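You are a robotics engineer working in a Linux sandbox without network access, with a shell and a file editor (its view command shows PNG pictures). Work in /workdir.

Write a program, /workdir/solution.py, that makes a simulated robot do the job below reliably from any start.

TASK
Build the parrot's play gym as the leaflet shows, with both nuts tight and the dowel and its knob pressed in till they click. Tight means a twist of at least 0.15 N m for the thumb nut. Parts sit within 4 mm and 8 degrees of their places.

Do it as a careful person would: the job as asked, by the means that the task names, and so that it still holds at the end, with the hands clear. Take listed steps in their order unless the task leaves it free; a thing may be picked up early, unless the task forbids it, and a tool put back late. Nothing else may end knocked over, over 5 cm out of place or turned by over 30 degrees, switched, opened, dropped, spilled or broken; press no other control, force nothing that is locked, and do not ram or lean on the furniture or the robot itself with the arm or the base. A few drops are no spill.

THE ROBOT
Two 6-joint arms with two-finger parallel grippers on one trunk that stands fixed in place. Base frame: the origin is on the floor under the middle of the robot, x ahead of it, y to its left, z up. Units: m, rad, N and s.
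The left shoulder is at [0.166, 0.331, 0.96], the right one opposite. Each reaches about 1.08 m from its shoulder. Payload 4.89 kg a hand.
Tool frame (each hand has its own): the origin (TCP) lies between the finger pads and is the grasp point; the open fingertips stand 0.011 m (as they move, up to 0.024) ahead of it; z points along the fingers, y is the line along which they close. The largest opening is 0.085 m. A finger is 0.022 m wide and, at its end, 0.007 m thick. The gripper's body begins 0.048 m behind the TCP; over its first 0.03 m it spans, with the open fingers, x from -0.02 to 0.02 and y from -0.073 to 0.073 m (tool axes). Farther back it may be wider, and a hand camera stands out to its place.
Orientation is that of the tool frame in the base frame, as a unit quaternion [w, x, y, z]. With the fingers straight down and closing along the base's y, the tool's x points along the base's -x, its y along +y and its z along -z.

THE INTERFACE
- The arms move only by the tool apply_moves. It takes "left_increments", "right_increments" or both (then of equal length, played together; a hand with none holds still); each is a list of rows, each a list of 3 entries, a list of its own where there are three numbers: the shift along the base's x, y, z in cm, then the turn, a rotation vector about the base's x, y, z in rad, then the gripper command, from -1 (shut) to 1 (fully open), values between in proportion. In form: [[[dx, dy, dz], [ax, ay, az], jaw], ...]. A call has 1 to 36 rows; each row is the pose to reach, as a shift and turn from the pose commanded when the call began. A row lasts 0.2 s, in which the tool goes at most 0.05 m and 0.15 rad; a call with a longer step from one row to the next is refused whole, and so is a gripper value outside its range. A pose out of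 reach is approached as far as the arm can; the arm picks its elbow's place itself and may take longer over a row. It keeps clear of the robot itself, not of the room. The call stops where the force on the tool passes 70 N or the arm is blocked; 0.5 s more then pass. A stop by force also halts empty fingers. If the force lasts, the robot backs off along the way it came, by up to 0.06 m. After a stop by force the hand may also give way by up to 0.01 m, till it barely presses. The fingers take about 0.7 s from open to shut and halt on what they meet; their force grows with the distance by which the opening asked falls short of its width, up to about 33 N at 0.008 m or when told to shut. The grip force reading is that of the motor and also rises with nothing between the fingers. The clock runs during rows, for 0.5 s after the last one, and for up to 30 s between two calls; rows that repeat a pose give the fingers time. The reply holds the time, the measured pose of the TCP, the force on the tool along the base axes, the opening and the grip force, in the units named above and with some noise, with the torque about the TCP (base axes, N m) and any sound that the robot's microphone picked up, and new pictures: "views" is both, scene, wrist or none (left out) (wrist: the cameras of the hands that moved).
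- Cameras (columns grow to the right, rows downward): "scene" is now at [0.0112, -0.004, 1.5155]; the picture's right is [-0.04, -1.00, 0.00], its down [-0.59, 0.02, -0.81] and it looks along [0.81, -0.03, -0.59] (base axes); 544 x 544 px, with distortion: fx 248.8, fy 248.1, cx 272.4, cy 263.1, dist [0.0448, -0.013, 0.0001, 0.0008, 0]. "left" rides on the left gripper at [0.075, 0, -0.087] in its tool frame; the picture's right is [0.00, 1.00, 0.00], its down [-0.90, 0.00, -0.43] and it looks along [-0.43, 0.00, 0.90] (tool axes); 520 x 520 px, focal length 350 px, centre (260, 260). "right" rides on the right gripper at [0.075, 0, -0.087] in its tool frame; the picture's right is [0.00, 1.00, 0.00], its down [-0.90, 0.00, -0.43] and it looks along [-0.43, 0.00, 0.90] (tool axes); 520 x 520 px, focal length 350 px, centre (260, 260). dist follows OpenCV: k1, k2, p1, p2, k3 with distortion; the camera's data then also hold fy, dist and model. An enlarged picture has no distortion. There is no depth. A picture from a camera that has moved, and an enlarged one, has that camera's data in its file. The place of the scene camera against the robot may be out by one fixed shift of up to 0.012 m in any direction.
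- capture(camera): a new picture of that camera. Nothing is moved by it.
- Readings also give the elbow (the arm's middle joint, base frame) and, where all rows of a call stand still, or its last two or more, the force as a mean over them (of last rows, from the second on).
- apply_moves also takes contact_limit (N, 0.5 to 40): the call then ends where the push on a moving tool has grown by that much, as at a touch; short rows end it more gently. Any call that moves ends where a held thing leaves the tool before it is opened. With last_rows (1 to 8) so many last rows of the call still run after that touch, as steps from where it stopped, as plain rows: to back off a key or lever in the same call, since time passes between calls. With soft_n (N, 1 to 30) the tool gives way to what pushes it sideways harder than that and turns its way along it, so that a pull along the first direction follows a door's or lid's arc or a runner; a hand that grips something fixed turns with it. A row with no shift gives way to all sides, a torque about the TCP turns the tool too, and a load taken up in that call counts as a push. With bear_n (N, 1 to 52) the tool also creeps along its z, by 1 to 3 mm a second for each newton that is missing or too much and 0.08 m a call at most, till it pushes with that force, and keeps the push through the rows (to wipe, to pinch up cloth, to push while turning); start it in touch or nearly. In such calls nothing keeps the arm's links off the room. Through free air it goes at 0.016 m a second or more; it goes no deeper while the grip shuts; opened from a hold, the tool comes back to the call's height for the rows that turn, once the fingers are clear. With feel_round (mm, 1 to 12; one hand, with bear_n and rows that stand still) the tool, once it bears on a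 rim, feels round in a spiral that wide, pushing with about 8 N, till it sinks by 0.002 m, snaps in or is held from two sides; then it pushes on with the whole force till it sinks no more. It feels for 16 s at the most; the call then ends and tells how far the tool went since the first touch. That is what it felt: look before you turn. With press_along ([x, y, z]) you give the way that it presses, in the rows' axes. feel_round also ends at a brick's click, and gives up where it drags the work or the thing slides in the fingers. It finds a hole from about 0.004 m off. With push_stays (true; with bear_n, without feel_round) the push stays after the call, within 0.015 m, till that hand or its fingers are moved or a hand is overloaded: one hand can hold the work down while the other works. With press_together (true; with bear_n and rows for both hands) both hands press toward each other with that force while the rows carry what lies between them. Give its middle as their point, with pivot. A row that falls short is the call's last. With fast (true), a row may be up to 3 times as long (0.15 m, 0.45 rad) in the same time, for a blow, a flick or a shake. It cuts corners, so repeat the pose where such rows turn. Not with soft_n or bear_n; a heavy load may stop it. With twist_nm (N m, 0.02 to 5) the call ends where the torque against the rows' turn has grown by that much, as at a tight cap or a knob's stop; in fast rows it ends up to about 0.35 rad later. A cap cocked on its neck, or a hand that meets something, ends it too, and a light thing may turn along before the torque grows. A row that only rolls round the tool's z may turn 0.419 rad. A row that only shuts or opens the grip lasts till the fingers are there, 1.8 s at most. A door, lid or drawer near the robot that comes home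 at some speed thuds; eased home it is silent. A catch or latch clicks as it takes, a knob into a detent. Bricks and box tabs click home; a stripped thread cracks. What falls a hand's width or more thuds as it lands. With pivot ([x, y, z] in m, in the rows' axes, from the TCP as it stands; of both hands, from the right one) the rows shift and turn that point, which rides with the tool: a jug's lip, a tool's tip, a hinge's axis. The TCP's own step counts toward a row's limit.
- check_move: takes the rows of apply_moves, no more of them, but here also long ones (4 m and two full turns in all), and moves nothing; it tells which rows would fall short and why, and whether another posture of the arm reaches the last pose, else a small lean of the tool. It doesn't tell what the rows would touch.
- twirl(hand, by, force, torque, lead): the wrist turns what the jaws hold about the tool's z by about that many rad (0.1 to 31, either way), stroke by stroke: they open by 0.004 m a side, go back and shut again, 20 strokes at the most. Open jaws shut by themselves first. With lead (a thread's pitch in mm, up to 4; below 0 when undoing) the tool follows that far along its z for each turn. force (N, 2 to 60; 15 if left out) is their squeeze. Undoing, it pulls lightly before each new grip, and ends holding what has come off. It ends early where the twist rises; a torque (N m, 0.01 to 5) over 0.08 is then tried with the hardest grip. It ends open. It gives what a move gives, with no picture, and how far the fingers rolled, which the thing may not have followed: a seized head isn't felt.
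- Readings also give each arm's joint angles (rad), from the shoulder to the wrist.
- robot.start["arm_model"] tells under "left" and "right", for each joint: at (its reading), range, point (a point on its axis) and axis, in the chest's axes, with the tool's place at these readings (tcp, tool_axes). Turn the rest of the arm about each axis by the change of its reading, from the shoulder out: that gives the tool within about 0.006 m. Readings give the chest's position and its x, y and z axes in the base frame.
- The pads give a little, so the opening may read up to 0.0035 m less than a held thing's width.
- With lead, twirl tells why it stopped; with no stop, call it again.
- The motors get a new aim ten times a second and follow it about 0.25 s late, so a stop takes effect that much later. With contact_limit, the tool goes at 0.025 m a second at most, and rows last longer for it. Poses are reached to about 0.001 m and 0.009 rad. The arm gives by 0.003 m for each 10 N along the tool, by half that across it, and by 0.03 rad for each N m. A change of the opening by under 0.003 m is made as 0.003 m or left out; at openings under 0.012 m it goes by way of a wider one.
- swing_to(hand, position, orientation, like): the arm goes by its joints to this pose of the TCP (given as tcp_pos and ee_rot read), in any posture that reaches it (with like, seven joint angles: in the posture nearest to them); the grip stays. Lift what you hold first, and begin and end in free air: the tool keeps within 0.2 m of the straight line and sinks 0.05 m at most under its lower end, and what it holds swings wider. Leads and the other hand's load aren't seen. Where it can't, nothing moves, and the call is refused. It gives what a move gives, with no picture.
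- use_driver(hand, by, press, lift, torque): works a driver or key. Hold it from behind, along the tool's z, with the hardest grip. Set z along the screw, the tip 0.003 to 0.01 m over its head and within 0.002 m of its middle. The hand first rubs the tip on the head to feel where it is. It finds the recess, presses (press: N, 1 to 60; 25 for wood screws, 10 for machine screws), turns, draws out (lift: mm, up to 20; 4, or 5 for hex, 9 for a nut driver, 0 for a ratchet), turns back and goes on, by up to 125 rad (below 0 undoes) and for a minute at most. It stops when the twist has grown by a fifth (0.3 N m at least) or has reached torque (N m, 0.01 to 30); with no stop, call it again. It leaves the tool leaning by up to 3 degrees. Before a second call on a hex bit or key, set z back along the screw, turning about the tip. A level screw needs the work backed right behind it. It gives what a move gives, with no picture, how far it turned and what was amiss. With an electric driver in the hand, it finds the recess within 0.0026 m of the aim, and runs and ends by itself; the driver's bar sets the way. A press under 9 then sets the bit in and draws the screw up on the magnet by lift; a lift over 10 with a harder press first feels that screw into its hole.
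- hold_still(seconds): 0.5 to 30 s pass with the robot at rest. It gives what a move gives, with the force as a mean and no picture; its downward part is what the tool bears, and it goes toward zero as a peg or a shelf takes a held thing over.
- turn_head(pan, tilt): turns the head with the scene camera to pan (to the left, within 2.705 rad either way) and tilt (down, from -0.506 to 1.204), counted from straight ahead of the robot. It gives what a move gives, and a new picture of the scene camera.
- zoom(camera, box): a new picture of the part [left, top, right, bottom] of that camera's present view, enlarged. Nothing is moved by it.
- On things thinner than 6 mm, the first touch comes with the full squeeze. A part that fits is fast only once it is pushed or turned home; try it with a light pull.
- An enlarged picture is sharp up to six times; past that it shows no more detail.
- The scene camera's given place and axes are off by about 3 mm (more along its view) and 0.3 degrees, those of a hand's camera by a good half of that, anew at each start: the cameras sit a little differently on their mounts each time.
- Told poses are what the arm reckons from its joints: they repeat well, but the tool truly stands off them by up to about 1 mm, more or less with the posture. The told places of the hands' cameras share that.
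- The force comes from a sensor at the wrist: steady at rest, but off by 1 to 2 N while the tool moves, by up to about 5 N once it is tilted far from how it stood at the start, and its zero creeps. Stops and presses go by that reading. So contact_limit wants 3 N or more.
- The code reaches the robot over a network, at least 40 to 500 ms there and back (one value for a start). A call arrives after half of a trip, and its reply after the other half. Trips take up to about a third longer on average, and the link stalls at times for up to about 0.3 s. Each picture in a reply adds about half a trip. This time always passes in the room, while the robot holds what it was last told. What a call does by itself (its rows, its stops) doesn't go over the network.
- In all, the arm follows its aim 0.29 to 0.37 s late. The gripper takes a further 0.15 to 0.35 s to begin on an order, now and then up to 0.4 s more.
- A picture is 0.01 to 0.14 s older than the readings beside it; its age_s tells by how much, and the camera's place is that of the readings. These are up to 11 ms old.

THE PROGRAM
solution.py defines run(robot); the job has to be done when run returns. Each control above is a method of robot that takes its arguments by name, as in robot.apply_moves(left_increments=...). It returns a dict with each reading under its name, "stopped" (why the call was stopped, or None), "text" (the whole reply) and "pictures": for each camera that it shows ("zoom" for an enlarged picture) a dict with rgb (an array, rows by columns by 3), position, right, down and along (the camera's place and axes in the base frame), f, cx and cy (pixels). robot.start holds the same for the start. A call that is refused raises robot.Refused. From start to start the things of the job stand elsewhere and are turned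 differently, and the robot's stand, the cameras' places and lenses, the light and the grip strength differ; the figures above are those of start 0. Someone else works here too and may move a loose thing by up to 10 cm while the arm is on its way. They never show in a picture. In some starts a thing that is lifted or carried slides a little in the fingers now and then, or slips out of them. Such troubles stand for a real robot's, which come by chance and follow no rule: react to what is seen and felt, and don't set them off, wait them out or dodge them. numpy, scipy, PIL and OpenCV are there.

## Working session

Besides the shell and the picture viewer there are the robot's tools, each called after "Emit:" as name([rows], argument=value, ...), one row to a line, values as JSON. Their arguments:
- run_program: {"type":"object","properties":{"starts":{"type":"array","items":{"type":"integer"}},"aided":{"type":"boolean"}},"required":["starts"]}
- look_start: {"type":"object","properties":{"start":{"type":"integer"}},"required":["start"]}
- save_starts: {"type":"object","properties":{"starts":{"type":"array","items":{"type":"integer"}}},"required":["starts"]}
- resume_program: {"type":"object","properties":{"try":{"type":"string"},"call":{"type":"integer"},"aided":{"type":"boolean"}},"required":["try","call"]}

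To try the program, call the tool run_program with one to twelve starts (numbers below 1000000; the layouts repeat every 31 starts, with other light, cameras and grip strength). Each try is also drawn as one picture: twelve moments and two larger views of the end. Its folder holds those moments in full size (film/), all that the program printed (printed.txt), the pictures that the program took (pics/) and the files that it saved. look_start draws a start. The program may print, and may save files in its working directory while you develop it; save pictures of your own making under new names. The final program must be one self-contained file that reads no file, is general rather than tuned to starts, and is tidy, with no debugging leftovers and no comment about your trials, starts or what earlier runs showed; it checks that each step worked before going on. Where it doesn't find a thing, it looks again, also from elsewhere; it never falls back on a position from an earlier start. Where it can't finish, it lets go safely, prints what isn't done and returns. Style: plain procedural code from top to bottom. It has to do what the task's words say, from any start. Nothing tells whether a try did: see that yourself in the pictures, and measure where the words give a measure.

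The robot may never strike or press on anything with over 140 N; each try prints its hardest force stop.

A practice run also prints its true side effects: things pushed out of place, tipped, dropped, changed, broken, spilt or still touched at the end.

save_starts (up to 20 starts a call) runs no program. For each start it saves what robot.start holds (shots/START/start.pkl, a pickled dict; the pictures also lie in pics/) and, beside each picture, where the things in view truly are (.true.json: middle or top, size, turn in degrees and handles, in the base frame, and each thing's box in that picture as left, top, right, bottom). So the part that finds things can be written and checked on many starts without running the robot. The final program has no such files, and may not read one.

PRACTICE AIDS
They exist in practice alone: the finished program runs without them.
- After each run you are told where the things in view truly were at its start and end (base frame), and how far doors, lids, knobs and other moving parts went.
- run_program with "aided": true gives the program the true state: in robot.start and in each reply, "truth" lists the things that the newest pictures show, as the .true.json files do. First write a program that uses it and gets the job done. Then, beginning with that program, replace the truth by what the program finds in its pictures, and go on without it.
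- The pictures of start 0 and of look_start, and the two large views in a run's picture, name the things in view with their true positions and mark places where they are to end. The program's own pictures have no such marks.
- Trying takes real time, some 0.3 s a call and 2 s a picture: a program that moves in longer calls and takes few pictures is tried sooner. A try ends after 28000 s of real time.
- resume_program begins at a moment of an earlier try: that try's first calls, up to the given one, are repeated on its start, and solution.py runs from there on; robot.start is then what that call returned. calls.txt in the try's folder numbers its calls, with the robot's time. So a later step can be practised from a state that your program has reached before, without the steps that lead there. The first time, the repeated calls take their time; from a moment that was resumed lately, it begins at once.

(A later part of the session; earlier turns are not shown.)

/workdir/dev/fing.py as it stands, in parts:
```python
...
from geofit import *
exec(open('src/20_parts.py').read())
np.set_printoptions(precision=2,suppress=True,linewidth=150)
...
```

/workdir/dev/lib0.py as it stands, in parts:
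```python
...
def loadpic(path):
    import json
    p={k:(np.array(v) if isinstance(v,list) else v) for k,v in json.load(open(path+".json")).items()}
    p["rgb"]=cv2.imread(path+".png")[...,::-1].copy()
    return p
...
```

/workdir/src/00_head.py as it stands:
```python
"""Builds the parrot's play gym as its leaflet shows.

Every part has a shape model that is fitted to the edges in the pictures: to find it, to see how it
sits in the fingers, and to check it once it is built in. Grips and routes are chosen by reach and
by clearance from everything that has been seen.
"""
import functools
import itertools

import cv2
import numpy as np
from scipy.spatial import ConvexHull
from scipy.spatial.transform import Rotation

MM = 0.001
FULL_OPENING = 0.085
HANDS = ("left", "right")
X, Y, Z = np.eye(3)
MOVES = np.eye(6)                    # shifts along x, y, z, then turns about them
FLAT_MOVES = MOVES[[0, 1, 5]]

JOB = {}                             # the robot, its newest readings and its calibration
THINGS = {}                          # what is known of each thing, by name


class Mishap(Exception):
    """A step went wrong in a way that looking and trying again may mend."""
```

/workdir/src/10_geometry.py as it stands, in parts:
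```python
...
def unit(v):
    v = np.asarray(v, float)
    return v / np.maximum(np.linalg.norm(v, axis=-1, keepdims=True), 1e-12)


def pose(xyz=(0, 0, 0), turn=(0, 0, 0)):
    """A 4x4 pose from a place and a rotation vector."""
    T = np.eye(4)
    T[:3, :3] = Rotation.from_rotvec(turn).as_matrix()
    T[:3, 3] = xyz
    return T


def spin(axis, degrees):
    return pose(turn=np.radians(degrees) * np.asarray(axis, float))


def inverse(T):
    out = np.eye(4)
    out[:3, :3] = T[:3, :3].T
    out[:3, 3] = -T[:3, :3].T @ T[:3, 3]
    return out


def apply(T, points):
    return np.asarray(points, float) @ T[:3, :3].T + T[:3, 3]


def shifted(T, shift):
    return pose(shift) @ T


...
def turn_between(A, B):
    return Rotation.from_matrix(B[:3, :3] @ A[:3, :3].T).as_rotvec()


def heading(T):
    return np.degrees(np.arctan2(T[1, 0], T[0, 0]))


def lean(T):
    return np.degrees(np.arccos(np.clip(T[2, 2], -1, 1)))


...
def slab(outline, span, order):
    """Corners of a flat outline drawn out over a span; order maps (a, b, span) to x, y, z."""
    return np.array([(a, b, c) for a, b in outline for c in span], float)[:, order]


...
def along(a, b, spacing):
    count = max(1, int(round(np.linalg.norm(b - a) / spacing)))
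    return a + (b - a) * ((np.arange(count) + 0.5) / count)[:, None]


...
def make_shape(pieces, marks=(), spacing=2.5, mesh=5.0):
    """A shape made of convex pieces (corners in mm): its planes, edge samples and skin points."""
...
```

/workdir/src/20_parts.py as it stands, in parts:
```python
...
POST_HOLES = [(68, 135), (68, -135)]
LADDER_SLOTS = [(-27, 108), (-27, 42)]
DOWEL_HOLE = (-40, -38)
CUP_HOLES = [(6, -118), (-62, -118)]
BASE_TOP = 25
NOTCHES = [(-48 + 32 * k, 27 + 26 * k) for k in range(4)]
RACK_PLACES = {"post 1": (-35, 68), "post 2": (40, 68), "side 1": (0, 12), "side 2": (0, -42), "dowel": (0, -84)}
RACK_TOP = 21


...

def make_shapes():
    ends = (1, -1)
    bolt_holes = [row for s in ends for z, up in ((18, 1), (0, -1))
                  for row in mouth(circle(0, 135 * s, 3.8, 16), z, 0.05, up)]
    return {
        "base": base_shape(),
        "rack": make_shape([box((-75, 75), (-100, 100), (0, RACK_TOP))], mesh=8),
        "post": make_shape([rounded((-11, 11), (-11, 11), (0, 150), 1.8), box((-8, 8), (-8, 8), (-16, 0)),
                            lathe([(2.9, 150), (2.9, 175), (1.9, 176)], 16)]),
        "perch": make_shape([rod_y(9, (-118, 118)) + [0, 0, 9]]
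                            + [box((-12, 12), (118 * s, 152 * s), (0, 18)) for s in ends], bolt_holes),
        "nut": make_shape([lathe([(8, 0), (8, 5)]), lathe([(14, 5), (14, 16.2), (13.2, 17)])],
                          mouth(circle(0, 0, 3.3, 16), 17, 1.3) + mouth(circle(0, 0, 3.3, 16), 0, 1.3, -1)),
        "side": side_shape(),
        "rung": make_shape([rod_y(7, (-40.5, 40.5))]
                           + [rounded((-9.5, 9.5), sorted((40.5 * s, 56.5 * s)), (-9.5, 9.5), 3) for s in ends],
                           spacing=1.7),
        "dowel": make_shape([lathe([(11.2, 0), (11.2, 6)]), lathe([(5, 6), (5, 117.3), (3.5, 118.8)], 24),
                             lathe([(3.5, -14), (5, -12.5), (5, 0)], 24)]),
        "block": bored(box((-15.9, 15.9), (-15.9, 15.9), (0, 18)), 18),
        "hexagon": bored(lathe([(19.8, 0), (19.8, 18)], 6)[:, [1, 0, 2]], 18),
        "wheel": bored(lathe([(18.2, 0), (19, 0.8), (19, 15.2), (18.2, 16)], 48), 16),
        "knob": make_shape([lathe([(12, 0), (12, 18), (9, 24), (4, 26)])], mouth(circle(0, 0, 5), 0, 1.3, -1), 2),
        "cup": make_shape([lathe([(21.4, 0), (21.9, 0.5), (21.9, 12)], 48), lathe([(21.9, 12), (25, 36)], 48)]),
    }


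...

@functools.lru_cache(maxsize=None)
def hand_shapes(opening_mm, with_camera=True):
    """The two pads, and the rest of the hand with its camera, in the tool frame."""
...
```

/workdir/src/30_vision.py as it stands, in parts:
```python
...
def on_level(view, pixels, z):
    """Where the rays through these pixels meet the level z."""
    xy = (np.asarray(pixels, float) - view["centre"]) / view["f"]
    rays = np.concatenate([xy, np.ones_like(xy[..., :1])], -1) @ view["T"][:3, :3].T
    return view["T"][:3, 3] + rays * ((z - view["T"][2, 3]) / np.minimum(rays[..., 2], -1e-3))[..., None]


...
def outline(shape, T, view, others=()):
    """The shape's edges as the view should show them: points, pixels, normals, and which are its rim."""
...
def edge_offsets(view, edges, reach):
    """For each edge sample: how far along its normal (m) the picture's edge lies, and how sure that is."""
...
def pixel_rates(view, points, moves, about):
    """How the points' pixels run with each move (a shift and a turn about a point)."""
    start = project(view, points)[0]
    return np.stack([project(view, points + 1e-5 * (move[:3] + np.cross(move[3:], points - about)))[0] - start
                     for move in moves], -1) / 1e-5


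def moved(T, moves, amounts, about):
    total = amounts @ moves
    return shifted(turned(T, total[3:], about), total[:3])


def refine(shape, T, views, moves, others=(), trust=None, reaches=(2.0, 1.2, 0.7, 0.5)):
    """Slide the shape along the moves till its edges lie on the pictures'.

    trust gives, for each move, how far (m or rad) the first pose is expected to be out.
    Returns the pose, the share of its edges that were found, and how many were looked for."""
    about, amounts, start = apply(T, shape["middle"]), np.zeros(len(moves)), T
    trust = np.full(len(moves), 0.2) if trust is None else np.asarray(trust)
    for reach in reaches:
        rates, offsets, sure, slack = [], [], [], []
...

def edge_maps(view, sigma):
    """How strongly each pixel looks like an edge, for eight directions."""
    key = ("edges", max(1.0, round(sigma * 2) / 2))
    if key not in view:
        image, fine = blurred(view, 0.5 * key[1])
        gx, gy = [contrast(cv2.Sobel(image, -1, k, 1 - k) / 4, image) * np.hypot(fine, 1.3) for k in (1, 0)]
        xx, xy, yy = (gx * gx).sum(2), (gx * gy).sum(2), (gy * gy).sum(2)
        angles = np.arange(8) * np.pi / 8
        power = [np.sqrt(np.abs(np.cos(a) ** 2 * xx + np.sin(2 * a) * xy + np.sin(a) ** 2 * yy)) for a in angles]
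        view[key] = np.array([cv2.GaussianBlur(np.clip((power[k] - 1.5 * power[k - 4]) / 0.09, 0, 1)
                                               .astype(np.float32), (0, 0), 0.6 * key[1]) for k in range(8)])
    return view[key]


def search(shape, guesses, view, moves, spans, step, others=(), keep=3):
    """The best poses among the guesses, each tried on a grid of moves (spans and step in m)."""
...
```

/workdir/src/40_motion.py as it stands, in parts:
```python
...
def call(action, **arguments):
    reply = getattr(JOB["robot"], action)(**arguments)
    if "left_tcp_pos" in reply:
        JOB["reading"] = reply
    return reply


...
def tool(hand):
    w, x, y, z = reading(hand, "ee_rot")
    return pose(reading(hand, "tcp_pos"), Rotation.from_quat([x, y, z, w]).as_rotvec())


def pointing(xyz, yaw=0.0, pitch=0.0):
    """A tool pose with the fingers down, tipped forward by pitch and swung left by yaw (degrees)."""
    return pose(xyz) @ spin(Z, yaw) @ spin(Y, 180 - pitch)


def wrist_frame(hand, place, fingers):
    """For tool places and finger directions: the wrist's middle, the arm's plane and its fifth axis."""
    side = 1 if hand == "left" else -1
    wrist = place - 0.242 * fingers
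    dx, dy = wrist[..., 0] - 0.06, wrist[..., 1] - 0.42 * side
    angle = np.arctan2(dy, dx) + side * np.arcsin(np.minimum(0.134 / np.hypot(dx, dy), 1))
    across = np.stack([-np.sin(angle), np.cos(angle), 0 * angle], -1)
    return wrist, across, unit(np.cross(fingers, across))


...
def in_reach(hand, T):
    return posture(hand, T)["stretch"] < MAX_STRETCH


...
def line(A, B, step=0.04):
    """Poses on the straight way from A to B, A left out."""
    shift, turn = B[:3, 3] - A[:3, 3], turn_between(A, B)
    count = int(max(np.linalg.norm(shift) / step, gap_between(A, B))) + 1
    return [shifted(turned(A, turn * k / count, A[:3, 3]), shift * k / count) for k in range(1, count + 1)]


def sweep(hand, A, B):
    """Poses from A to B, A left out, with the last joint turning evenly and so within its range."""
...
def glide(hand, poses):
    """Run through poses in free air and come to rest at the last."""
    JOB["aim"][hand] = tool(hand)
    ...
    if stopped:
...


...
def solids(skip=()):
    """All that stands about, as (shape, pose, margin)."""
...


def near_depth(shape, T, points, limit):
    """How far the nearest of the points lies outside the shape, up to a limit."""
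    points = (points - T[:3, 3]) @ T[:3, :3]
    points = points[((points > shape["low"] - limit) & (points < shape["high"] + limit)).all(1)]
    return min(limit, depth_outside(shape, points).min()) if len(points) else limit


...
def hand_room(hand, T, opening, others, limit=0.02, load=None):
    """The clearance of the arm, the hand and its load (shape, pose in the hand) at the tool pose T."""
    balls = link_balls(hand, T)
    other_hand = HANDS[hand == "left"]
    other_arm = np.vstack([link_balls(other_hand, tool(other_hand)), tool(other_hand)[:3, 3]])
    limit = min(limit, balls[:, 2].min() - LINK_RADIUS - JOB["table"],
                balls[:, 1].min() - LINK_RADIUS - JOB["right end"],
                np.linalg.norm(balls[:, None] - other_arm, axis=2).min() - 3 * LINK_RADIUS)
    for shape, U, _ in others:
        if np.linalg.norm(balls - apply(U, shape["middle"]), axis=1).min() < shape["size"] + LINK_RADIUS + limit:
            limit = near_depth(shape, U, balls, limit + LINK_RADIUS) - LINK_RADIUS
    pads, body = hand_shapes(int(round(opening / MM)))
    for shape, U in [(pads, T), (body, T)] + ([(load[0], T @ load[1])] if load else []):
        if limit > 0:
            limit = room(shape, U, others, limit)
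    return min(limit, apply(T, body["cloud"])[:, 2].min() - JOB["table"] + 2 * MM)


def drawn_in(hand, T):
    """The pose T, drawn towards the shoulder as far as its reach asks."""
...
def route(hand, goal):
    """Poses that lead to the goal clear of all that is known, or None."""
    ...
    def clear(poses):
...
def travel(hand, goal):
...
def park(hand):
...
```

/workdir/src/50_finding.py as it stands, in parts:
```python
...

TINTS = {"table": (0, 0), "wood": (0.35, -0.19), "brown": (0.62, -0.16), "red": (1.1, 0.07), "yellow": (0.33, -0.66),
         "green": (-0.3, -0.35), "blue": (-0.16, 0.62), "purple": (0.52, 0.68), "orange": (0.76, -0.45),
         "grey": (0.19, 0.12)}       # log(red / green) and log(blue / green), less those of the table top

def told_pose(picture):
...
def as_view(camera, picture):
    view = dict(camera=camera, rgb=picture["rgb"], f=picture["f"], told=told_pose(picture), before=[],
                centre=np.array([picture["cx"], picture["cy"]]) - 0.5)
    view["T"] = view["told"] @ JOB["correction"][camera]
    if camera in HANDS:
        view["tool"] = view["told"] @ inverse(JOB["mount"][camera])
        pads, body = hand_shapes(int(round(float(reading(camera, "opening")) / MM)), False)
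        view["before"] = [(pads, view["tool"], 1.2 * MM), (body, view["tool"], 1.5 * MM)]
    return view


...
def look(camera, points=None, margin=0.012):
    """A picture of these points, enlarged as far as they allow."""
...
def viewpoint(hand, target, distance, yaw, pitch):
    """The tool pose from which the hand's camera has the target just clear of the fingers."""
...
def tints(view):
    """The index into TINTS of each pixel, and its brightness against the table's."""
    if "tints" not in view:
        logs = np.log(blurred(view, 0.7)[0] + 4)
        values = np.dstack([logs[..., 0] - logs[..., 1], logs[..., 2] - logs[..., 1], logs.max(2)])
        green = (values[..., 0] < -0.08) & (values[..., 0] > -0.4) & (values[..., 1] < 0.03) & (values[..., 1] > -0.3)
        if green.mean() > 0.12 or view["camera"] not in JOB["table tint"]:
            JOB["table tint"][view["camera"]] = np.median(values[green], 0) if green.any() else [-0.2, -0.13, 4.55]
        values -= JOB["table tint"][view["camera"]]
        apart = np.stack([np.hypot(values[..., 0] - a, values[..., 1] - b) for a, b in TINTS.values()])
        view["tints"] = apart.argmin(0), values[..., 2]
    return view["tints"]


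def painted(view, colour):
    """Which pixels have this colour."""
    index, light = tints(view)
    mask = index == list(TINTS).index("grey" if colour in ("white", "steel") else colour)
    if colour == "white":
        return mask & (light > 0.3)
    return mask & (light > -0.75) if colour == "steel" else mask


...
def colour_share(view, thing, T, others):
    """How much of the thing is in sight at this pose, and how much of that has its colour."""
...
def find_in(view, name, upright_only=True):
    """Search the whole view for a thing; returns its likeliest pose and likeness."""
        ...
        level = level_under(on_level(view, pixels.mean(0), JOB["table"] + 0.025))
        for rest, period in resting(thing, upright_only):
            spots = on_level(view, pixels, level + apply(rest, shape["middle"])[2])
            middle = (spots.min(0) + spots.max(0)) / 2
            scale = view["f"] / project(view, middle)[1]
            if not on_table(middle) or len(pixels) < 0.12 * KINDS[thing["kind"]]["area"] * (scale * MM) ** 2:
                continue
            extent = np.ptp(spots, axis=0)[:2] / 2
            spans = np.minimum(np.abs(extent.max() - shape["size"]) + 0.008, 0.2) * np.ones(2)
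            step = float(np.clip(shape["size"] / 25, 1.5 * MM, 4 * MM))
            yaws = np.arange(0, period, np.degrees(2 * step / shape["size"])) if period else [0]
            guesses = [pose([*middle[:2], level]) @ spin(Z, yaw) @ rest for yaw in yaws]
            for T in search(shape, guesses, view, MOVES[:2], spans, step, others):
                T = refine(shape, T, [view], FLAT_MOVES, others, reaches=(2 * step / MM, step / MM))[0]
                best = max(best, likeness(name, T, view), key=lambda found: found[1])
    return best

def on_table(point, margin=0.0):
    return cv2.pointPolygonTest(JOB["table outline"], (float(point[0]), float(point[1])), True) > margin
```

```bash
cd /workdir && python - <<'E'
import re
s=open('src/20_parts.py').read()
s=s.replace('''RACK_PLACES = {"post 1": (-35, 68), "post 2": (40, 68), "side 1": (0, 12), "side 2": (0, -42), "dowel": (0, -84)}
RACK_TOP = 21
''','''RACK_PLACES = {"right post": (-35, 68), "left post": (40, 68), "left ladder side": (0, 12),
               "right ladder side": (0, -42), "dowel": (0, -84)}
RACK_TOP = 21
''')
s=s.replace('''def make_shapes():''','''@functools.lru_cache(maxsize=None)
def shapes():''')
open('src/20_parts.py','w').write(s)
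E
cat > src/25_kit.py <<'E'
def kind(turns, pinches=(), entry=0, lying=(), area=600, tinted=0.7):
    """What a kind of part has besides its shape.

    turns: how many turns about z leave it the same; pinches: (point, closing axis, width, extra cost);
    entry: how far it goes into or onto its mates; lying: the ways it can rest other than upright;
    area: what it covers from above (mm2); tinted: the share of it that shows its colour."""
    period = 0 if turns == ROUND else 360 / turns
    return dict(turns=np.array([spin(Z, 360 * k / turns) for k in range(turns)]), pinches=pinches, entry=entry * MM,
                rests=[(np.eye(4), period)] + list(lying), area=area, tinted=tinted)


def bar_pinches(places, z, width):
    return [((0, y, z), (np.cos(roll), 0, np.sin(roll)), width, abs(y) / 80 + 2 * abs(roll))
            for y in places for roll in np.radians([0, -7, 7, -13, 13])]


ROUND = 24
ON_SIDE, UPSIDE_DOWN = (spin(Y, 90), 360), (spin(X, 180), 0)
KINDS = {
    "base": kind(1, area=64000),
    "rack": kind(2, area=15000, tinted=0.4),
    "post": kind(4, [((0, 0, z), Y, 22, z / 300) for z in (60, 80, 100, 120, 138)], 16, [ON_SIDE], 3000),
    "perch": kind(2, bar_pinches((0, -35, 35, -70, 70), 9, 18), 26, [(spin(Y, 90), 360)], 5500),
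    "nut": kind(ROUND, [((0, 0, 10), Y, 28, 0)], 8, [UPSIDE_DOWN, ON_SIDE], tinted=0.4),
    "side": kind(1, [((x, 0, z), s * Y, 12, abs(x) / 100) for s in (1, -1)
                     for x, z in ((48, 95), (16, 70), (0, 45), (-16, 43), (32, 80))],
                 12, [(spin(X, 90), 360), (spin(X, -90), 360)], 1500),
    "rung": kind(2, bar_pinches((0,), 0, 14), 20, area=1800),
    "dowel": kind(ROUND, [((0, 0, z), Y, 10, z / 200) for z in (30, 55, 80, 105)], 14, [(spin(Y, 93), 360)], 900),
    "block": kind(4, [((0, 0, 9), Y, 31.8, 0)], 0, [(spin(Y, 90), 180)], 1000),
    "hexagon": kind(6, [((0, 0, 9), X, 34.3, 0), ((0, 0, 9), Y, 39.6, 3)], 0, [(spin(Y, 90), 180)], 1000),
    "wheel": kind(ROUND, [((0, 0, 9), Y, 38, 0)], 0, [(spin(Y, 90), 180)], 1000),
    "knob": kind(ROUND, [((0, 0, 9), Y, 24, 0)], 14, [ON_SIDE], 450),
    "cup": kind(ROUND, [((0, 0, 35), Y, 49.8, 0)], 6, [UPSIDE_DOWN, (spin(Y, 85), 360)], 1900, 0.5),
}


def leaflet_steps():
    """The parts in the leaflet's order: name, kind, colour, seat on the base (mm) and the parts it goes onto."""
    posts, sides = ("left post", "right post"), ("left ladder side", "right ladder side")
    steps = [(name, "post", "wood", (*hole, 0), ()) for name, hole in zip(posts, POST_HOLES)][::-1]
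    steps.append(("perch", "perch", "wood", (POST_HOLES[0][0], 0, 150), posts))
    steps += [(f"{side} nut", "nut", "white", (*hole, 168), (post,)) for side, hole, post in zip(HANDS, POST_HOLES, posts)]
    steps += [(name, "side", "wood", (*slot, 0), ()) for name, slot in zip(sides, LADDER_SLOTS)]
    slot_x, slot_y = np.mean(LADDER_SLOTS, 0)
    steps += [(f"{colour} rung", "rung", colour, (slot_x + x, slot_y, z + 7), sides)
              for colour, (x, z) in zip(("red", "yellow", "green", "blue"), NOTCHES)]
    steps.append(("dowel", "dowel", "wood", (*DOWEL_HOLE, 0), ()))
    steps += [(f"{colour} {piece}", piece, colour, (*DOWEL_HOLE, z), ("dowel",)) for colour, piece, z in (
        ("blue", "block", 6), ("orange", "wheel", 24), ("purple", "hexagon", 40), ("yellow", "wheel", 58),
        ("red", "block", 74), ("green", "knob", 105))]
    steps += [(f"{row} cup", "cup", "steel", (*hole, -6), ()) for row, hole in zip(("back", "front"), CUP_HOLES)]
    return steps


E
cat > src/60_survey.py <<'E'
# ---------------------------------------------------------------- the first look round

def add_thing(name, kind_name, colour, shape=None, **more):
    THINGS[name] = dict(kind=kind_name, colour=colour, shape=shape or shapes()[kind_name], T=None, last=None,
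                        hand=None, on=None, done=False, **more)


def set_up(robot):
    JOB.clear()
    THINGS.clear()
    start = robot.start
    JOB.update({"robot": robot, "reading": start, "lens": start["pictures"], "table": TABLE_GUESS, "table tint": {},
                "correction": {camera: np.eye(4) for camera in CAMERAS}, "right end": -2.0, "sounds": []})
    JOB["aim"] = {hand: tool(hand) for hand in HANDS}
    JOB["jaw"] = {hand: FULL_OPENING for hand in HANDS}
    JOB["mount"] = {hand: inverse(tool(hand)) @ told_pose(start["pictures"][hand]) for hand in HANDS}
    add_thing("base", "base", "wood")
    add_thing("rack", "rack", "brown")
    for name, kind_name, colour, seat, mates in leaflet_steps():
        add_thing(name, kind_name, colour, seat=pose((np.array(seat) + BASE_TOP * Z) * MM), mates=mates)


def largest_patch(mask):
    """The corners of the convex hull of the mask's largest patch, or None."""
    mask = cv2.morphologyEx(mask.astype(np.uint8), cv2.MORPH_OPEN, np.ones((3, 3)))
    patches = cv2.findContours(mask, cv2.RETR_EXTERNAL, cv2.CHAIN_APPROX_SIMPLE)[0]
    return cv2.convexHull(max(patches, key=cv2.contourArea)) if patches else None


def find_table():
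    """Find the table top's outline; returns a view of all of it."""
    view = look("scene", box((0.5, 1.4), (-0.8, 0.8), [JOB["table"]]))
    top = painted(view, "table", 0.12) & (tints(view)[1] > -0.7)
    hull = largest_patch(cv2.morphologyEx(top.astype(np.uint8), cv2.MORPH_CLOSE, np.ones((5, 5))))
    if hull is None:
        raise Mishap("no table is in sight")
    JOB["table outline"] = on_level(view, hull[:, 0], JOB["table"])[:, :2].astype(np.float32)
    JOB["right end"] = JOB["table outline"][:, 1].min() - 0.15
    return view


def find_leaflet(view):
    """Enter the leaflet, and the room behind it where its stand is, as a thing to keep clear of."""
    index, light = tints(view)
    v, u = np.indices(index.shape)
    over_table = on_level(view, np.dstack([u, v]), JOB["table"])[..., 0] < JOB["table outline"][:, 0].max() - 0.04
    paper = painted(view, "white") & over_table
    hull = largest_patch(cv2.morphologyEx(paper.astype(np.uint8), cv2.MORPH_CLOSE, np.ones((7, 7))))
    if hull is None or cv2.contourArea(hull) < 300:
        return
    spots = on_level(view, hull[:, 0], JOB["table"])
    feet = np.array([spots[(spots @ [2, s, 0]).argmin()] for s in (1, -1)])
    across = unit(feet[1] - feet[0])
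    back = np.cross(across, Z)
    T = np.vstack([np.c_[back, across, Z, feet.mean(0)], [0, 0, 0, 1]])
    half = np.linalg.norm(feet[1] - feet[0]) / MM / 2 + 8
    add_thing("leaflet", "leaflet", "white", make_shape(
        [slab([(-6, 0), (-6, 8), (150, 275), (260, 275), (260, 0)], (-half, half), [0, 2, 1])], spacing=50, mesh=15))
    THINGS["leaflet"]["T"] = T


def table_tiles():
    """Enlarged scene pictures that cover the table between them."""
    low, high = JOB["table outline"].min(0), JOB["table outline"].max(0)
    for y in np.linspace(low[1] + 0.24, high[1] - 0.24, 3):
        yield look("scene", box((low[0], high[0] - 0.15), (y - 0.24, y + 0.24), [JOB["table"]]))


def find_board(name, overview):
    """Find the base or the rack, first roughly and then in an enlarged picture."""
    board = THINGS[name]
    for view in itertools.chain([overview], table_tiles()):
        T = find_in(view, name)[0]
        if T is not None:
            close = look("scene", apply(T, box((-0.14, 0.14), (-0.18, 0.18), (0, 0.15 if name == "rack" else 0))))
            T, score = find_in(close, name)
            if score > 0.3:
                board["T"] = T
                return close
    raise Mishap(f"the {name} is not to be seen")


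def fill_rack(view):
    """See which way round the rack stands, and enter the parts that stand in it."""
    rack = THINGS["rack"]

    def fill(T):
        rack["T"] = T
        for name, place in RACK_PLACES.items():
            THINGS[name].update(T=T @ pose(np.array([*place, RACK_TOP]) * MM), on="rack")
        return sum(colour_share(view, THINGS[name], THINGS[name]["T"], solids([name]))[1] for name in RACK_PLACES)

    fill(max([rack["T"], rack["T"] @ spin(Z, 180)], key=fill))
    settle("rack", fit_rack(view)[0])


def fit_rack(view):
    """Fit the rack together with all that still stands in it."""
    rack = THINGS["rack"]
    names = ["rack"] + [name for name, thing in THINGS.items() if thing["on"] == "rack"]
    shape = make_shape([apply(inverse(rack["T"]) @ THINGS[name]["T"], corners) / MM
                        for name in names for corners in THINGS[name]["shape"]["corners"]], mesh=50)
    return refine(shape, rack["T"], [view], FLAT_MOVES, solids(names), reaches=(6, 4, 2.5, 1.5, 1))


def calibrate(views):
    """Fit the base's pose and the cameras' true seats to pictures of the base from several sides."""
    base, others = THINGS["base"], solids(["base"])
    base_moves = MOVES[[0, 1, 2, 5]]
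    seat_trust = {camera: [10 * MM if camera == "scene" else 2 * MM] * 3 + [0.005] * 3 for camera in CAMERAS}
    trust = np.r_[[0.1] * 4, np.ravel([seat_trust[camera] for camera in CAMERAS]), [0.3 * MM] * 3 * len(views)]
    amounts, start = np.zeros(len(trust)), base["T"]
    for reach in (4, 2.5, 1.5, 1, 0.7, 0.5):
        terms = []
        for k, view in enumerate(views):
            seat, own = 4 + 6 * CAMERAS.index(view["camera"]), 22 + 3 * k
            axes = np.kron(np.eye(2), view["T"][:3, :3].T)
            if reach == 4:
                edges = outline(base["shape"], view["base"], view, others)
            else:
                edges = outline(base["shape"], base["T"], view, others)
            offsets, sure, slack = edge_terms(view, edges, reach)
            rates = np.zeros((len(offsets), len(trust)))
            rates[:, :4] = edge_rates(view, edges, base_moves, start[:3, 3])
            rates[:, seat:seat + 6] = -edge_rates(view, edges, axes, view["T"][:3, 3])
            rates[:, own:own + 3] = -edge_rates(view, edges, MOVES[:3], start[:3, 3])
            if reach == 4:
                offsets = offsets + rates[:, :4] @ [*(view["base"] - start)[:3, 3], turn_between(start, view["base"])[2]]
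            terms.append((rates, offsets, sure, slack * (10 if reach == 4 else 1)))
        amounts += robust_step(*map(np.concatenate, zip(*terms)), trust, amounts)[0]
        base["T"] = moved(start, base_moves, amounts[:4], start[:3, 3])
        for k, camera in enumerate(CAMERAS):
            JOB["correction"][camera] = pose(amounts[4 + 6 * k:7 + 6 * k], amounts[7 + 6 * k:10 + 6 * k])
        for k, view in enumerate(views):
            view["T"] = shifted(view["told"] @ JOB["correction"][view["camera"]], amounts[22 + 3 * k:25 + 3 * k])
    JOB["table"] = base["T"][2, 3]


def view_base(hand):
    """Pictures of the base's near part, with the hand turned several ways."""
    side, base, views = 1 if hand == "left" else -1, THINGS["base"], []
    for yaw, pitch, distance in ((-60, 0, 0.26), (30, 10, 0.2), (130, -25, 0.26), (-20, 15, 0.16)):
        target = apply(base["T"], np.array([-40, 60 * side, BASE_TOP]) * MM)
        bearing = np.degrees(np.arctan2(target[1] - 0.42 * side, target[0] - 0.06))
        for farther in (0, 0.04, 0.08, 0.12, 0.18):
            T = drawn_in(hand, viewpoint(hand, target, distance + farther, bearing + yaw * side, pitch))
            if in_reach(hand, T) and hand_room(hand, T, FULL_OPENING, solids(), 0.04) >= 0.04 and route(hand, T):
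                travel(hand, T)
                view = look(hand)
                T = search(base["shape"], [base["T"]], view, FLAT_MOVES, [0.024, 0.024, 0.004], 2 * MM, solids(["base"]))
                if T:
                    view["base"], share, _ = refine(base["shape"], T[0], [view], MOVES[[0, 1, 2, 5]], solids(["base"]),
                                                    reaches=(4, 2.5, 1.5, 1))
                    views += [view] * bool(share > 0.4)
                break
    if len(views) < 2:
        raise Mishap(f"the {hand} hand's camera does not make out the base")
    return views


def survey():
    """Find the table, the boards and the parts, and learn how the cameras truly sit."""
    for hand in HANDS:
        above = shifted(tool(hand), Z * max(0.0, PARKED[hand][2, 3] - tool(hand)[2, 3]))
        glide(hand, line(tool(hand), above) + sweep(hand, above, PARKED[hand]))
    JOB["lens"] = dict(JOB["lens"], scene=call("turn_head", pan=0.0, tilt=0.72)["pictures"]["scene"])
    overview = find_table()
    find_leaflet(overview)
    base_view = find_board("base", overview)
    base_view["base"] = THINGS["base"]["T"]
    rack_view = find_board("rack", overview)
    fill_rack(rack_view)
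    calibrate([base_view] + view_base("right") + view_base("left"))
    park("left")
    for view in (overview, rack_view):
        view["T"] = view["told"] @ JOB["correction"]["scene"]
    find_table()
    find_leaflet(overview)
    for name in ["rack", *RACK_PLACES]:
        THINGS[name]["T"] = None
    THINGS["rack"]["T"] = find_in(rack_view, "rack")[0]
    fill_rack(rack_view)
    find_loose_parts()


def find_loose_parts():
    tiles = list(table_tiles())
    for name in sorted(THINGS, key=lambda name: THINGS[name]["kind"] == "nut"):
        if THINGS[name]["T"] is None:
            T, score = max((find_in(view, name) for view in tiles), key=lambda found: found[1])
            if score > FOUND:
                THINGS[name]["T"] = T
    nuts = [THINGS["left nut"], THINGS["right nut"]]
    if all(nut["T"] is not None for nut in nuts) and nuts[0]["T"][1, 3] < nuts[1]["T"][1, 3]:
        nuts[0]["T"], nuts[1]["T"] = nuts[1]["T"], nuts[0]["T"]


E
cat > src/35_const.py <<'E'
E
rm src/35_const.py
python - <<'E'
s=open('/workdir/src/00_head.py').read()
s=s.replace('''HANDS = ("left", "right")
''','''HANDS = ("left", "right")
CAMERAS = HANDS + ("scene",)
MAX_STRETCH = 0.806                  # shoulder to wrist; the arm is straight at 0.817
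LINK_RADIUS = 0.055
TABLE_GUESS = 0.74                   # the table's height until the hands' cameras have measured it
FOUND = 0.45                         # the likeness from which a thing counts as seen
''')
open('/workdir/src/00_head.py','w').write(s)
s=open('/workdir/src/40_motion.py').read()
s=s.replace('''def wrist_frame(''','''PARKED = {"left": pointing((0.42, 0.55, 1.12)), "right": pointing((0.42, -0.55, 1.12))}


def wrist_frame(''',1)
s=s.replace('''def near_depth(''','''def settle(name, T):
    """Give a thing its new pose; what stands on it goes along."""
    change = T @ inverse(THINGS[name]["T"])
    for thing in THINGS.values():
        if thing["on"] == name and thing["T"] is not None:
            thing["T"] = change @ thing["T"]
    THINGS[name]["T"] = T


def near_depth(''',1)
open('/workdir/src/40_motion.py','w').write(s)
s=open('/workdir/src/30_vision.py').read()
a=s.index('def refine('); b=s.index('def edge_maps(')
s=s[:a]+'''def edge_rates(view, edges, moves, about):
    """How far each edge sample runs along its normal with each move."""
    return np.einsum("ni,nik->nk", edges["normals"] / edges["scale"][:, None],
                     pixel_rates(view, edges["points"], moves, about))


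def edge_terms(view, edges, reach):
    """The offsets of the picture's edges within a reach (mm), their weights and their slack."""
    offsets, sure = edge_offsets(view, edges, reach * MM)
    return offsets, sure * np.where(edges["rim"], 1, 0.7), np.maximum(0.35 * reach * MM, 0.7 / edges["scale"])


def robust_step(rates, offsets, sure, slack, trust, amounts):
    """The step that best explains the offsets, strays counting little; and which of them it explains."""
    step = np.zeros(len(trust))
    for _ in range(6):
        weight = sure / (1 + ((offsets - rates @ step) / slack) ** 2) ** 2 / (0.8 * MM) ** 2
        step = np.linalg.solve(rates.T @ (weight[:, None] * rates) + np.diag(trust ** -2.0),
                               rates.T @ (weight * offsets) - amounts / trust ** 2)
    return step, (sure > 0.2) & (np.abs(offsets - rates @ step) < np.maximum(0.5 * MM, 1.5 * slack))


def refine(shape, T, views, moves, others=(), trust=None, reaches=(2.0, 1.2, 0.7, 0.5)):
    """Slide the shape along the moves till its edges lie on the pictures'.

    trust gives, for each move, how far (m or rad) the first pose is expected to be out.
    Returns the pose, the share of its edges that were found, and how many were looked for."""
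    about, amounts, start = apply(T, shape["middle"]), np.zeros(len(moves)), T
    trust = np.full(len(moves), 0.2) if trust is None else np.asarray(trust)
    for reach in reaches:
        outlines = [(view, outline(shape, T, view, others)) for view in views]
        if sum(len(edges["points"]) for _, edges in outlines) < 8:
            return T, 0.0, 0
        terms = [(edge_rates(view, edges, moves, about), *edge_terms(view, edges, reach)) for view, edges in outlines]
        step, hits = robust_step(*map(np.concatenate, zip(*terms)), trust, amounts)
        amounts += step
        T = moved(start, moves, amounts, about)
    return T, hits.mean(), len(hits)


'''+s[b:]
open('/workdir/src/30_vision.py','w').write(s)
s=open('/workdir/src/50_finding.py').read()
s=s.replace('''        view["tints"] = apart.argmin(0), values[..., 2]''','''        view["tints"], view["off tint"] = (apart.argmin(0), values[..., 2]), apart.min(0)''')
s=s.replace('''def painted(view, colour):''','''def painted(view, colour, within=9.0):''')
s=s.replace('''else colour)
    if colour == "white"''','''else colour)
    mask &= view["off tint"] < within
    if colour == "white"''')
open('/workdir/src/50_finding.py','w').write(s)
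E
cat > dev/build.py <<'E'
"""build.py [dev file ...] : writes solution.py from src/, with dev files appended."""
import glob, sys
text = "".join(open(f).read() for f in sorted(glob.glob('/workdir/src/*.py'))).rstrip() + "\n"
for f in sys.argv[1:]:
    text += "\n\n" + open(f).read()
open('/workdir/solution.py', 'w').write(text)
compile(text, 'solution.py', 'exec')
print(text.count("\n"), "lines")
E
cat > dev/rec.py <<'E'
import pickle as _pk, time as _tm, traceback as _tb, os as _os
np.set_printoptions(precision=4, suppress=True, linewidth=170)
class _Rec:
    """Records every call so that a try can be replayed offline."""
    def __init__(self, robot):
        self._r = robot; self.start = robot.start; self.Refused = robot.Refused; self.n = 0
        self._f = None if getattr(robot, "offline", False) else open("log.pkl", "wb")
        self._put(("start", {}, robot.start))
    def _put(self, item):
        if self._f:
            a, k, r = item
            if isinstance(r, dict) and r.get("pictures"):
                r = dict(r, pictures={c: dict(p, rgb=cv2.imencode(".png", p["rgb"])[1].tobytes()) for c, p in r["pictures"].items()})
            _pk.dump((a, k, r), self._f); self._f.flush()
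    def __getattr__(self, action):
        def f(**k):
            try:
                r = getattr(self._r, action)(**k)
            except self.Refused as e:
                self._put((action, k, "REFUSED " + str(e))); raise
            self.n += 1
            self._put((action, k, r)); return r
        return f
def _p(T):
    return "None" if T is None else "(%.1f %.1f %.1f y%.1f l%.1f)" % (*(T[:3, 3] * 1000), heading(T), lean(T))
E
cat > dev/t_survey.py <<'E'
def run(robot):
    t=_tm.process_time()
    set_up(_Rec(robot))
    try:
        survey()
    except Exception:
        print(_tb.format_exc()[-600:])
    print("cpu %.0f"%(_tm.process_time()-t), "table %.4f"%JOB["table"], "missing", [n for n,t in THINGS.items() if t["T"] is None])
    if not getattr(robot,"offline",False):
        _pk.dump({n:t["T"] for n,t in THINGS.items()}, open("things.pkl","wb"))
E
cat > dev/replay.py <<'E'
import pickle, sys, cv2, numpy as np, glob
class Refused(Exception): pass
class End(BaseException): pass
def load(folder):
    items=[]
    with open(folder+'/log.pkl','rb') as f:
        while True:
            try: items.append(pickle.load(f))
            except Exception: break
    return items
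def dec(r):
    if isinstance(r,dict) and r.get('pictures'):
        r=dict(r,pictures={c:dict(p,rgb=cv2.imdecode(np.frombuffer(p['rgb'],np.uint8),1)) for c,p in r['pictures'].items()})
    return r
class Replay:
    offline=True; Refused=Refused
    def __init__(self,folder,first=1):
        self.items=load(folder); self.start=dec(self.items[0][2]); self.i=first
    def __getattr__(self,action):
        def f(**k):
            if self.i>=len(self.items): raise End('log ended')
            a,kk,r=self.items[self.i]
            if a!=action: raise End(f'diverged at {self.i}: {a} vs {action}')
            self.i+=1
            if isinstance(r,str): raise Refused(r)
            return dec(r)
        return f
def source(*dev):
    g={}
    for f in sorted(glob.glob('/workdir/src/*.py'))+list(dev):
        exec(compile(open(f).read(),f,'exec'),g)
    return g
E
python dev/build.py dev/rec.py dev/t_survey.py
```

```text
1190 lines
```

Emit:
run_program(starts=[0])

```text
start 0: the program ran to its end; ended at 11 s after 8 calls; force stops 0; side effects: none; picture: runs/008_start0/film.png
truly, at the start (base frame, m): play gym base middle [0.889, 0.073, 0.752], turned -90.0 degrees; perch post middle [0.86, 0.479, 0.841], turned -94.0 degrees; perch post middle [0.934, 0.474, 0.841], turned -94.0 degrees; long perch middle [0.67, 0.01, 0.749], turned -84.0 degrees; ladder side middle [0.891, 0.421, 0.814], turned -94.0 degrees; ladder side middle [0.887, 0.367, 0.814], turned -94.0 degrees; red rung middle [0.671, 0.272, 0.749], turned -95.0 degrees; yellow rung middle [0.738, 0.44, 0.749], turned -31.0 degrees; green rung middle [0.765, 0.314, 0.749], turned -103.0 degrees; blue rung middle [1.026, 0.389, 0.749], turned -122.0 degrees; blue chew block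 middle [0.764, -0.171, 0.749], turned 35.0 degrees; orange chew wheel middle [0.96, -0.388, 0.748], turned -40.0 degrees; purple chew block middle [0.873, -0.13, 0.749], turned -68.0 degrees; yellow chew wheel middle [0.692, -0.246, 0.748], turned -127.0 degrees; red chew block middle [0.694, -0.418, 0.749], turned -127.0 degrees; feed cup middle [0.845, -0.255, 0.758], turned 152.0 degrees
truly, at the end (base frame, m): play gym base middle [0.889, 0.073, 0.752], turned -90.0 degrees; perch post middle [0.86, 0.479, 0.841], turned -94.0 degrees; perch post middle [0.934, 0.474, 0.841], turned -94.0 degrees; long perch middle [0.67, 0.01, 0.749], turned -84.0 degrees; ladder side middle [0.891, 0.421, 0.814], turned -94.0 degrees; ladder side middle [0.887, 0.367, 0.814], turned -94.0 degrees; red rung middle [0.671, 0.272, 0.749], turned -95.0 degrees; yellow rung middle [0.738, 0.44, 0.749], turned -31.0 degrees; green rung middle [0.765, 0.314, 0.749], turned -103.0 degrees; blue rung middle [1.026, 0.389, 0.749], turned -122.0 degrees; blue chew block middle [0.764, -0.171, 0.749], turned 35.0 degrees; orange chew wheel middle [0.96, -0.388, 0.748], turned -40.0 degrees; purple chew block middle [0.873, -0.13, 0.749], turned -68.0 degrees; yellow chew wheel middle [0.692, -0.246, 0.748], turned -127.0 degrees; red chew block middle [0.694, -0.418, 0.749], turned -127.0 degrees; feed cup middle [0.845, -0.255, 0.758], turned 152.0 degrees
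Traceback (most recent call last):
  File "solution.py", line 1185, in run
    survey()
    ~~~~~~^^
  File "solution.py", line 1127, in survey
    rack_view = find_board("rack", overview)
  File "solution.py", line 1036, in find_board
    raise Mishap(f"the {name} is not to be seen")
<run_path>.Mishap: the rack is not to be seen

cpu 2 table 0.7400 missing ['rack', 'right post', 'left post', 'perch', 'left nut', 'right nut', 'left ladder side', 'right ladder side', 'red rung', 'yellow rung', 'green rung', 'blue rung', 'dowel', 'blue block', 'orange wheel', 'purple hexagon', 'yellow wheel', 'red block', 'green knob', 'back cup', 'front cup']
```

```bash
cd /workdir && cat > dev/tint.py <<'E'
import sys; sys.path.insert(0,'dev')
from replay import *
from lib0 import loadpic
g=source()
globals().update(g)
PAL={"table":(0,60,0),"wood":(120,200,230),"brown":(30,60,120),"red":(0,0,255),"yellow":(0,255,255),"green":(0,255,0),"blue":(255,0,0),"purple":(200,0,160),"orange":(0,128,255),"grey":(150,150,150)}
JOB.update({"correction":{c:np.eye(4) for c in CAMERAS}})
ims=[]
for s in (0,3,7):
    JOB["table tint"]={}
    for n in ('008','010'):
        v=as_view('scene',loadpic(f'runs/005_start{s}/pics/{n}_zoom'))
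        idx,l=tints(v)
        im=np.array([PAL[k] for k in TINTS],np.uint8)[idx]
        im[painted(v,'white')]=255
        ims.append(np.hstack([v['rgb'][...,::-1],im]))
cv2.imwrite('dev/a.png',cv2.resize(np.vstack([np.hstack(ims[i:i+2]) for i in range(0,6,2)]),None,fx=0.75,fy=0.75,interpolation=cv2.INTER_AREA))
E
python dev/tint.py
```

```text
(no output)
```

View /workdir/dev/a.png

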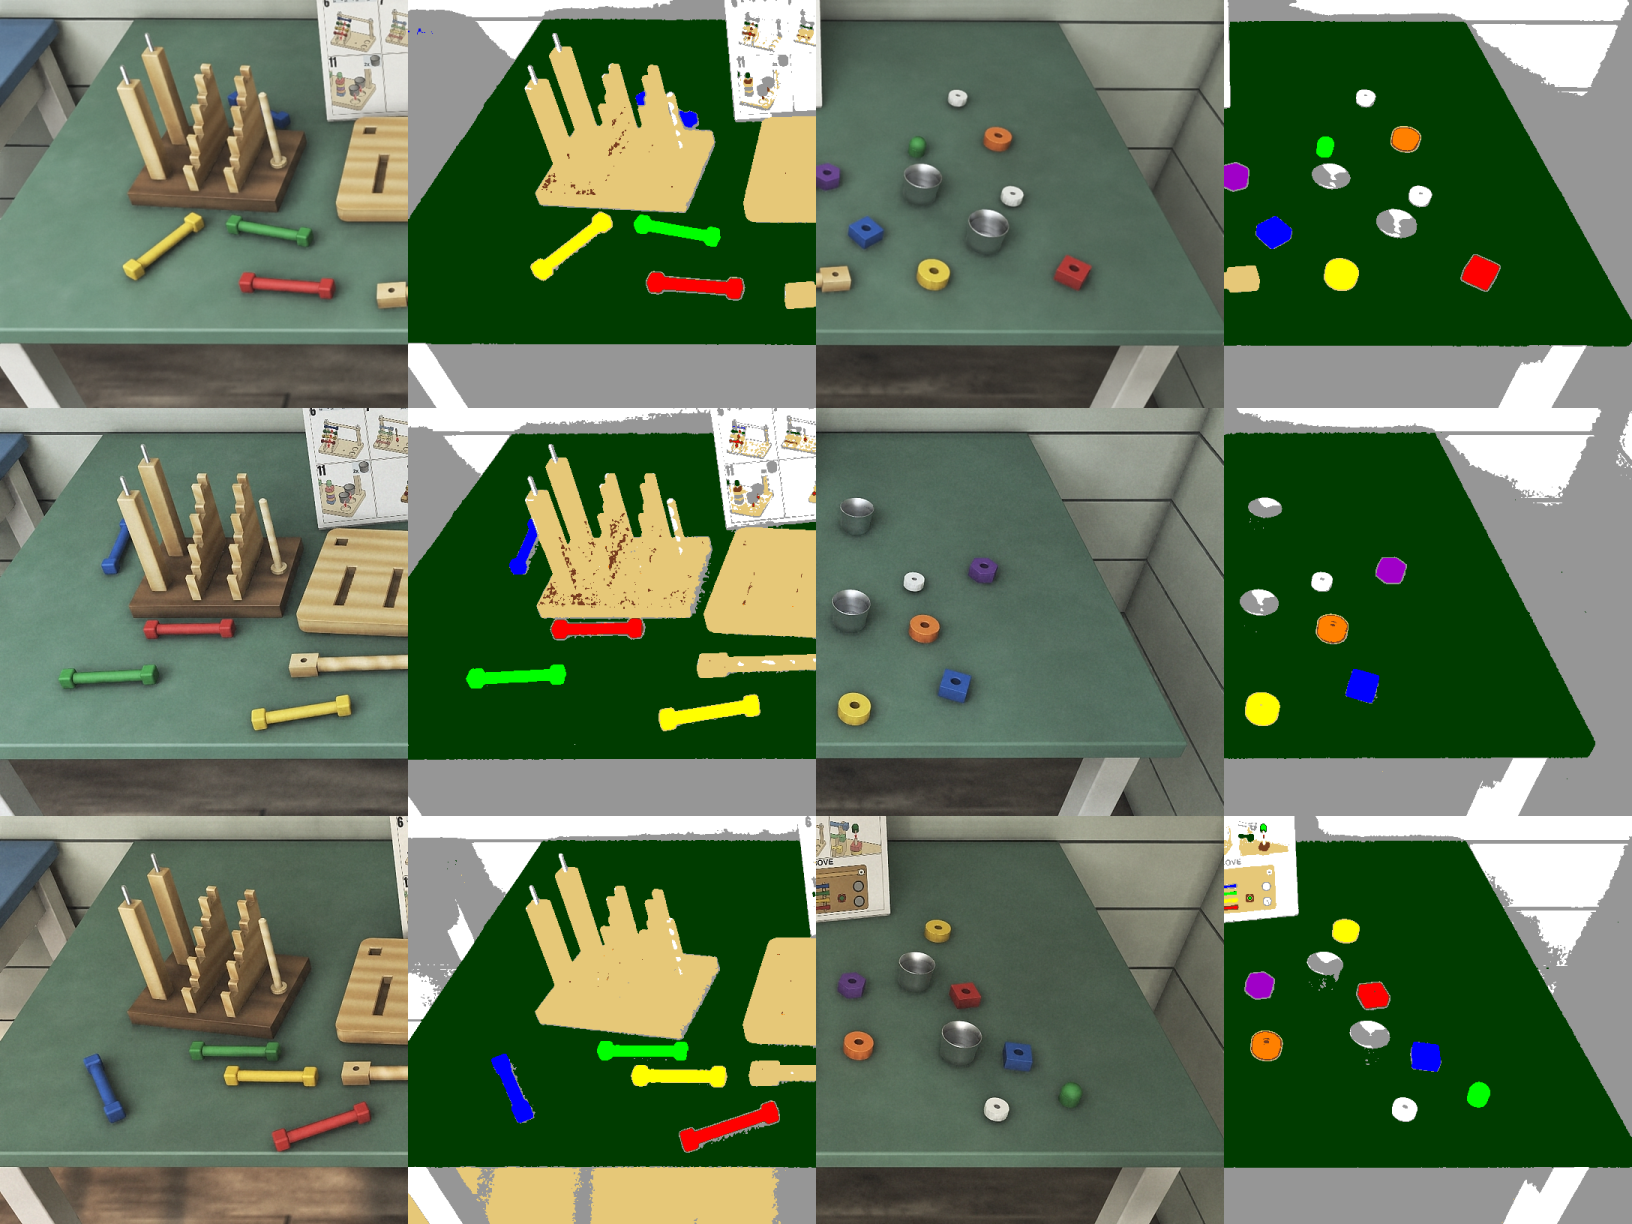

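```bash
cd /workdir && python - <<'E'
s=open('src/50_finding.py').read()
s=s.replace('''"wood": (0.35, -0.19), "brown": (0.62, -0.16), "red": (1.1, 0.07), "yellow": (0.33, -0.66),
         "green": (-0.3, -0.35), "blue": (-0.16, 0.62), "purple": (0.52, 0.68), "orange": (0.76, -0.45),
         "grey": (0.19, 0.12)}       # log(red / green) and log(blue / green), less those of the table top''',
'''"wood": (0.37, -0.17), "red": (1.1, 0.07), "yellow": (0.33, -0.66), "green": (-0.3, -0.35),
         "blue": (-0.16, 0.62), "purple": (0.52, 0.68), "orange": (0.76, -0.45),
         "grey": (0.19, 0.12)}       # log(red / green) and log(blue / green), less those of the table top''')
s=s.replace('''spans = np.minimum(np.abs(extent.max() - shape["size"]) + 0.008, 0.2) * np.ones(2)''','''spans = np.minimum(np.abs(extent.max() - shape["size"]) + 0.15 * shape["size"] + 0.008, 0.2) * np.ones(2)''')
open('src/50_finding.py','w').write(s)
s=open('src/25_kit.py').read()
s=s.replace('''"rack": kind(2, area=15000, tinted=0.4)''','''"rack": kind(1, area=30000)''').replace("1900, 0.5),","1900, 0.25),")
open('src/25_kit.py','w').write(s)
s=open('src/60_survey.py').read()
a=s.index('def fill_rack('); b=s.index('def calibrate(')
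s=s[:a]+'''def full_rack():
    """The rack and all that stands in it as one shape."""
    return make_shape([corners / MM for corners in shapes()["rack"]["corners"]]
                      + [corners / MM + [*place, RACK_TOP] for name, place in RACK_PLACES.items()
                         for corners in THINGS[name]["shape"]["corners"]], spacing=4, mesh=10)


'''+s[b:]
s=s.replace('''    add_thing("rack", "rack", "brown")
''','')
s=s.replace('''* MM), mates=mates)
''','''* MM), mates=mates)
    add_thing("rack", "rack", "wood", full_rack())
''')
s=s.replace('''    fill_rack(rack_view)
    calibrate''','''    calibrate''')
s=s.replace('''    for name in ["rack", *RACK_PLACES]:
        THINGS[name]["T"] = None
    THINGS["rack"]["T"] = find_in(rack_view, "rack")[0]
    fill_rack(rack_view)
''','''    rack = THINGS["rack"]
    rack.update(T=find_in(rack_view, "rack")[0], shape=shapes()["rack"])
    for name, place in RACK_PLACES.items():
        THINGS[name].update(T=rack["T"] @ pose(np.array([*place, RACK_TOP]) * MM), on="rack")
''')
open('src/60_survey.py','w').write(s)
E
python dev/build.py dev/rec.py dev/t_survey.py
```

```text
1173 lines
```

Emit:
run_program(starts=[0])

```text
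start 0: the program ran to its end; ended at 68 s after 28 calls; force stops 0; side effects: none; picture: runs/009_start0/film.png
truly, at the start (base frame, m): play gym base middle [0.889, 0.073, 0.752], turned -90.0 degrees; perch post middle [0.86, 0.479, 0.841], turned -94.0 degrees; perch post middle [0.934, 0.474, 0.841], turned -94.0 degrees; long perch middle [0.67, 0.01, 0.749], turned -84.0 degrees; ladder side middle [0.891, 0.421, 0.814], turned -94.0 degrees; ladder side middle [0.887, 0.367, 0.814], turned -94.0 degrees; red rung middle [0.671, 0.272, 0.749], turned -95.0 degrees; yellow rung middle [0.738, 0.44, 0.749], turned -31.0 degrees; green rung middle [0.765, 0.314, 0.749], turned -103.0 degrees; blue rung middle [1.026, 0.389, 0.749], turned -122.0 degrees; blue chew block middle [0.764, -0.171, 0.749], turned 35.0 degrees; orange chew wheel middle [0.96, -0.388, 0.748], turned -40.0 degrees; purple chew block middle [0.873, -0.13, 0.749], turned -68.0 degrees; yellow chew wheel middle [0.692, -0.246, 0.748], turned -127.0 degrees; red chew block middle [0.694, -0.418, 0.749], turned -127.0 degrees; feed cup middle [0.845, -0.255, 0.758], turned 152.0 degrees
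truly, at the end (base frame, m): play gym base middle [0.889, 0.073, 0.752], turned -90.0 degrees; perch post middle [0.86, 0.479, 0.841], turned -94.0 degrees; perch post middle [0.934, 0.474, 0.841], turned -94.0 degrees; long perch middle [0.67, 0.01, 0.749], turned -84.0 degrees; ladder side middle [0.891, 0.421, 0.814], turned -94.0 degrees; ladder side middle [0.887, 0.367, 0.814], turned -94.0 degrees; red rung middle [0.671, 0.272, 0.749], turned -95.0 degrees; yellow rung middle [0.738, 0.44, 0.749], turned -31.0 degrees; green rung middle [0.765, 0.314, 0.749], turned -103.0 degrees; blue rung middle [1.026, 0.389, 0.749], turned -122.0 degrees; blue chew block middle [0.764, -0.171, 0.749], turned 35.0 degrees; orange chew wheel middle [0.96, -0.388, 0.748], turned -40.0 degrees; purple chew block middle [0.873, -0.13, 0.749], turned -68.0 degrees; yellow chew wheel middle [0.692, -0.246, 0.748], turned -127.0 degrees; red chew block middle [0.694, -0.418, 0.749], turned -127.0 degrees; feed cup middle [0.845, -0.255, 0.758], turned 152.0 degrees
cpu 20 table 0.7403 missing ['red rung', 'green rung', 'blue rung']
```

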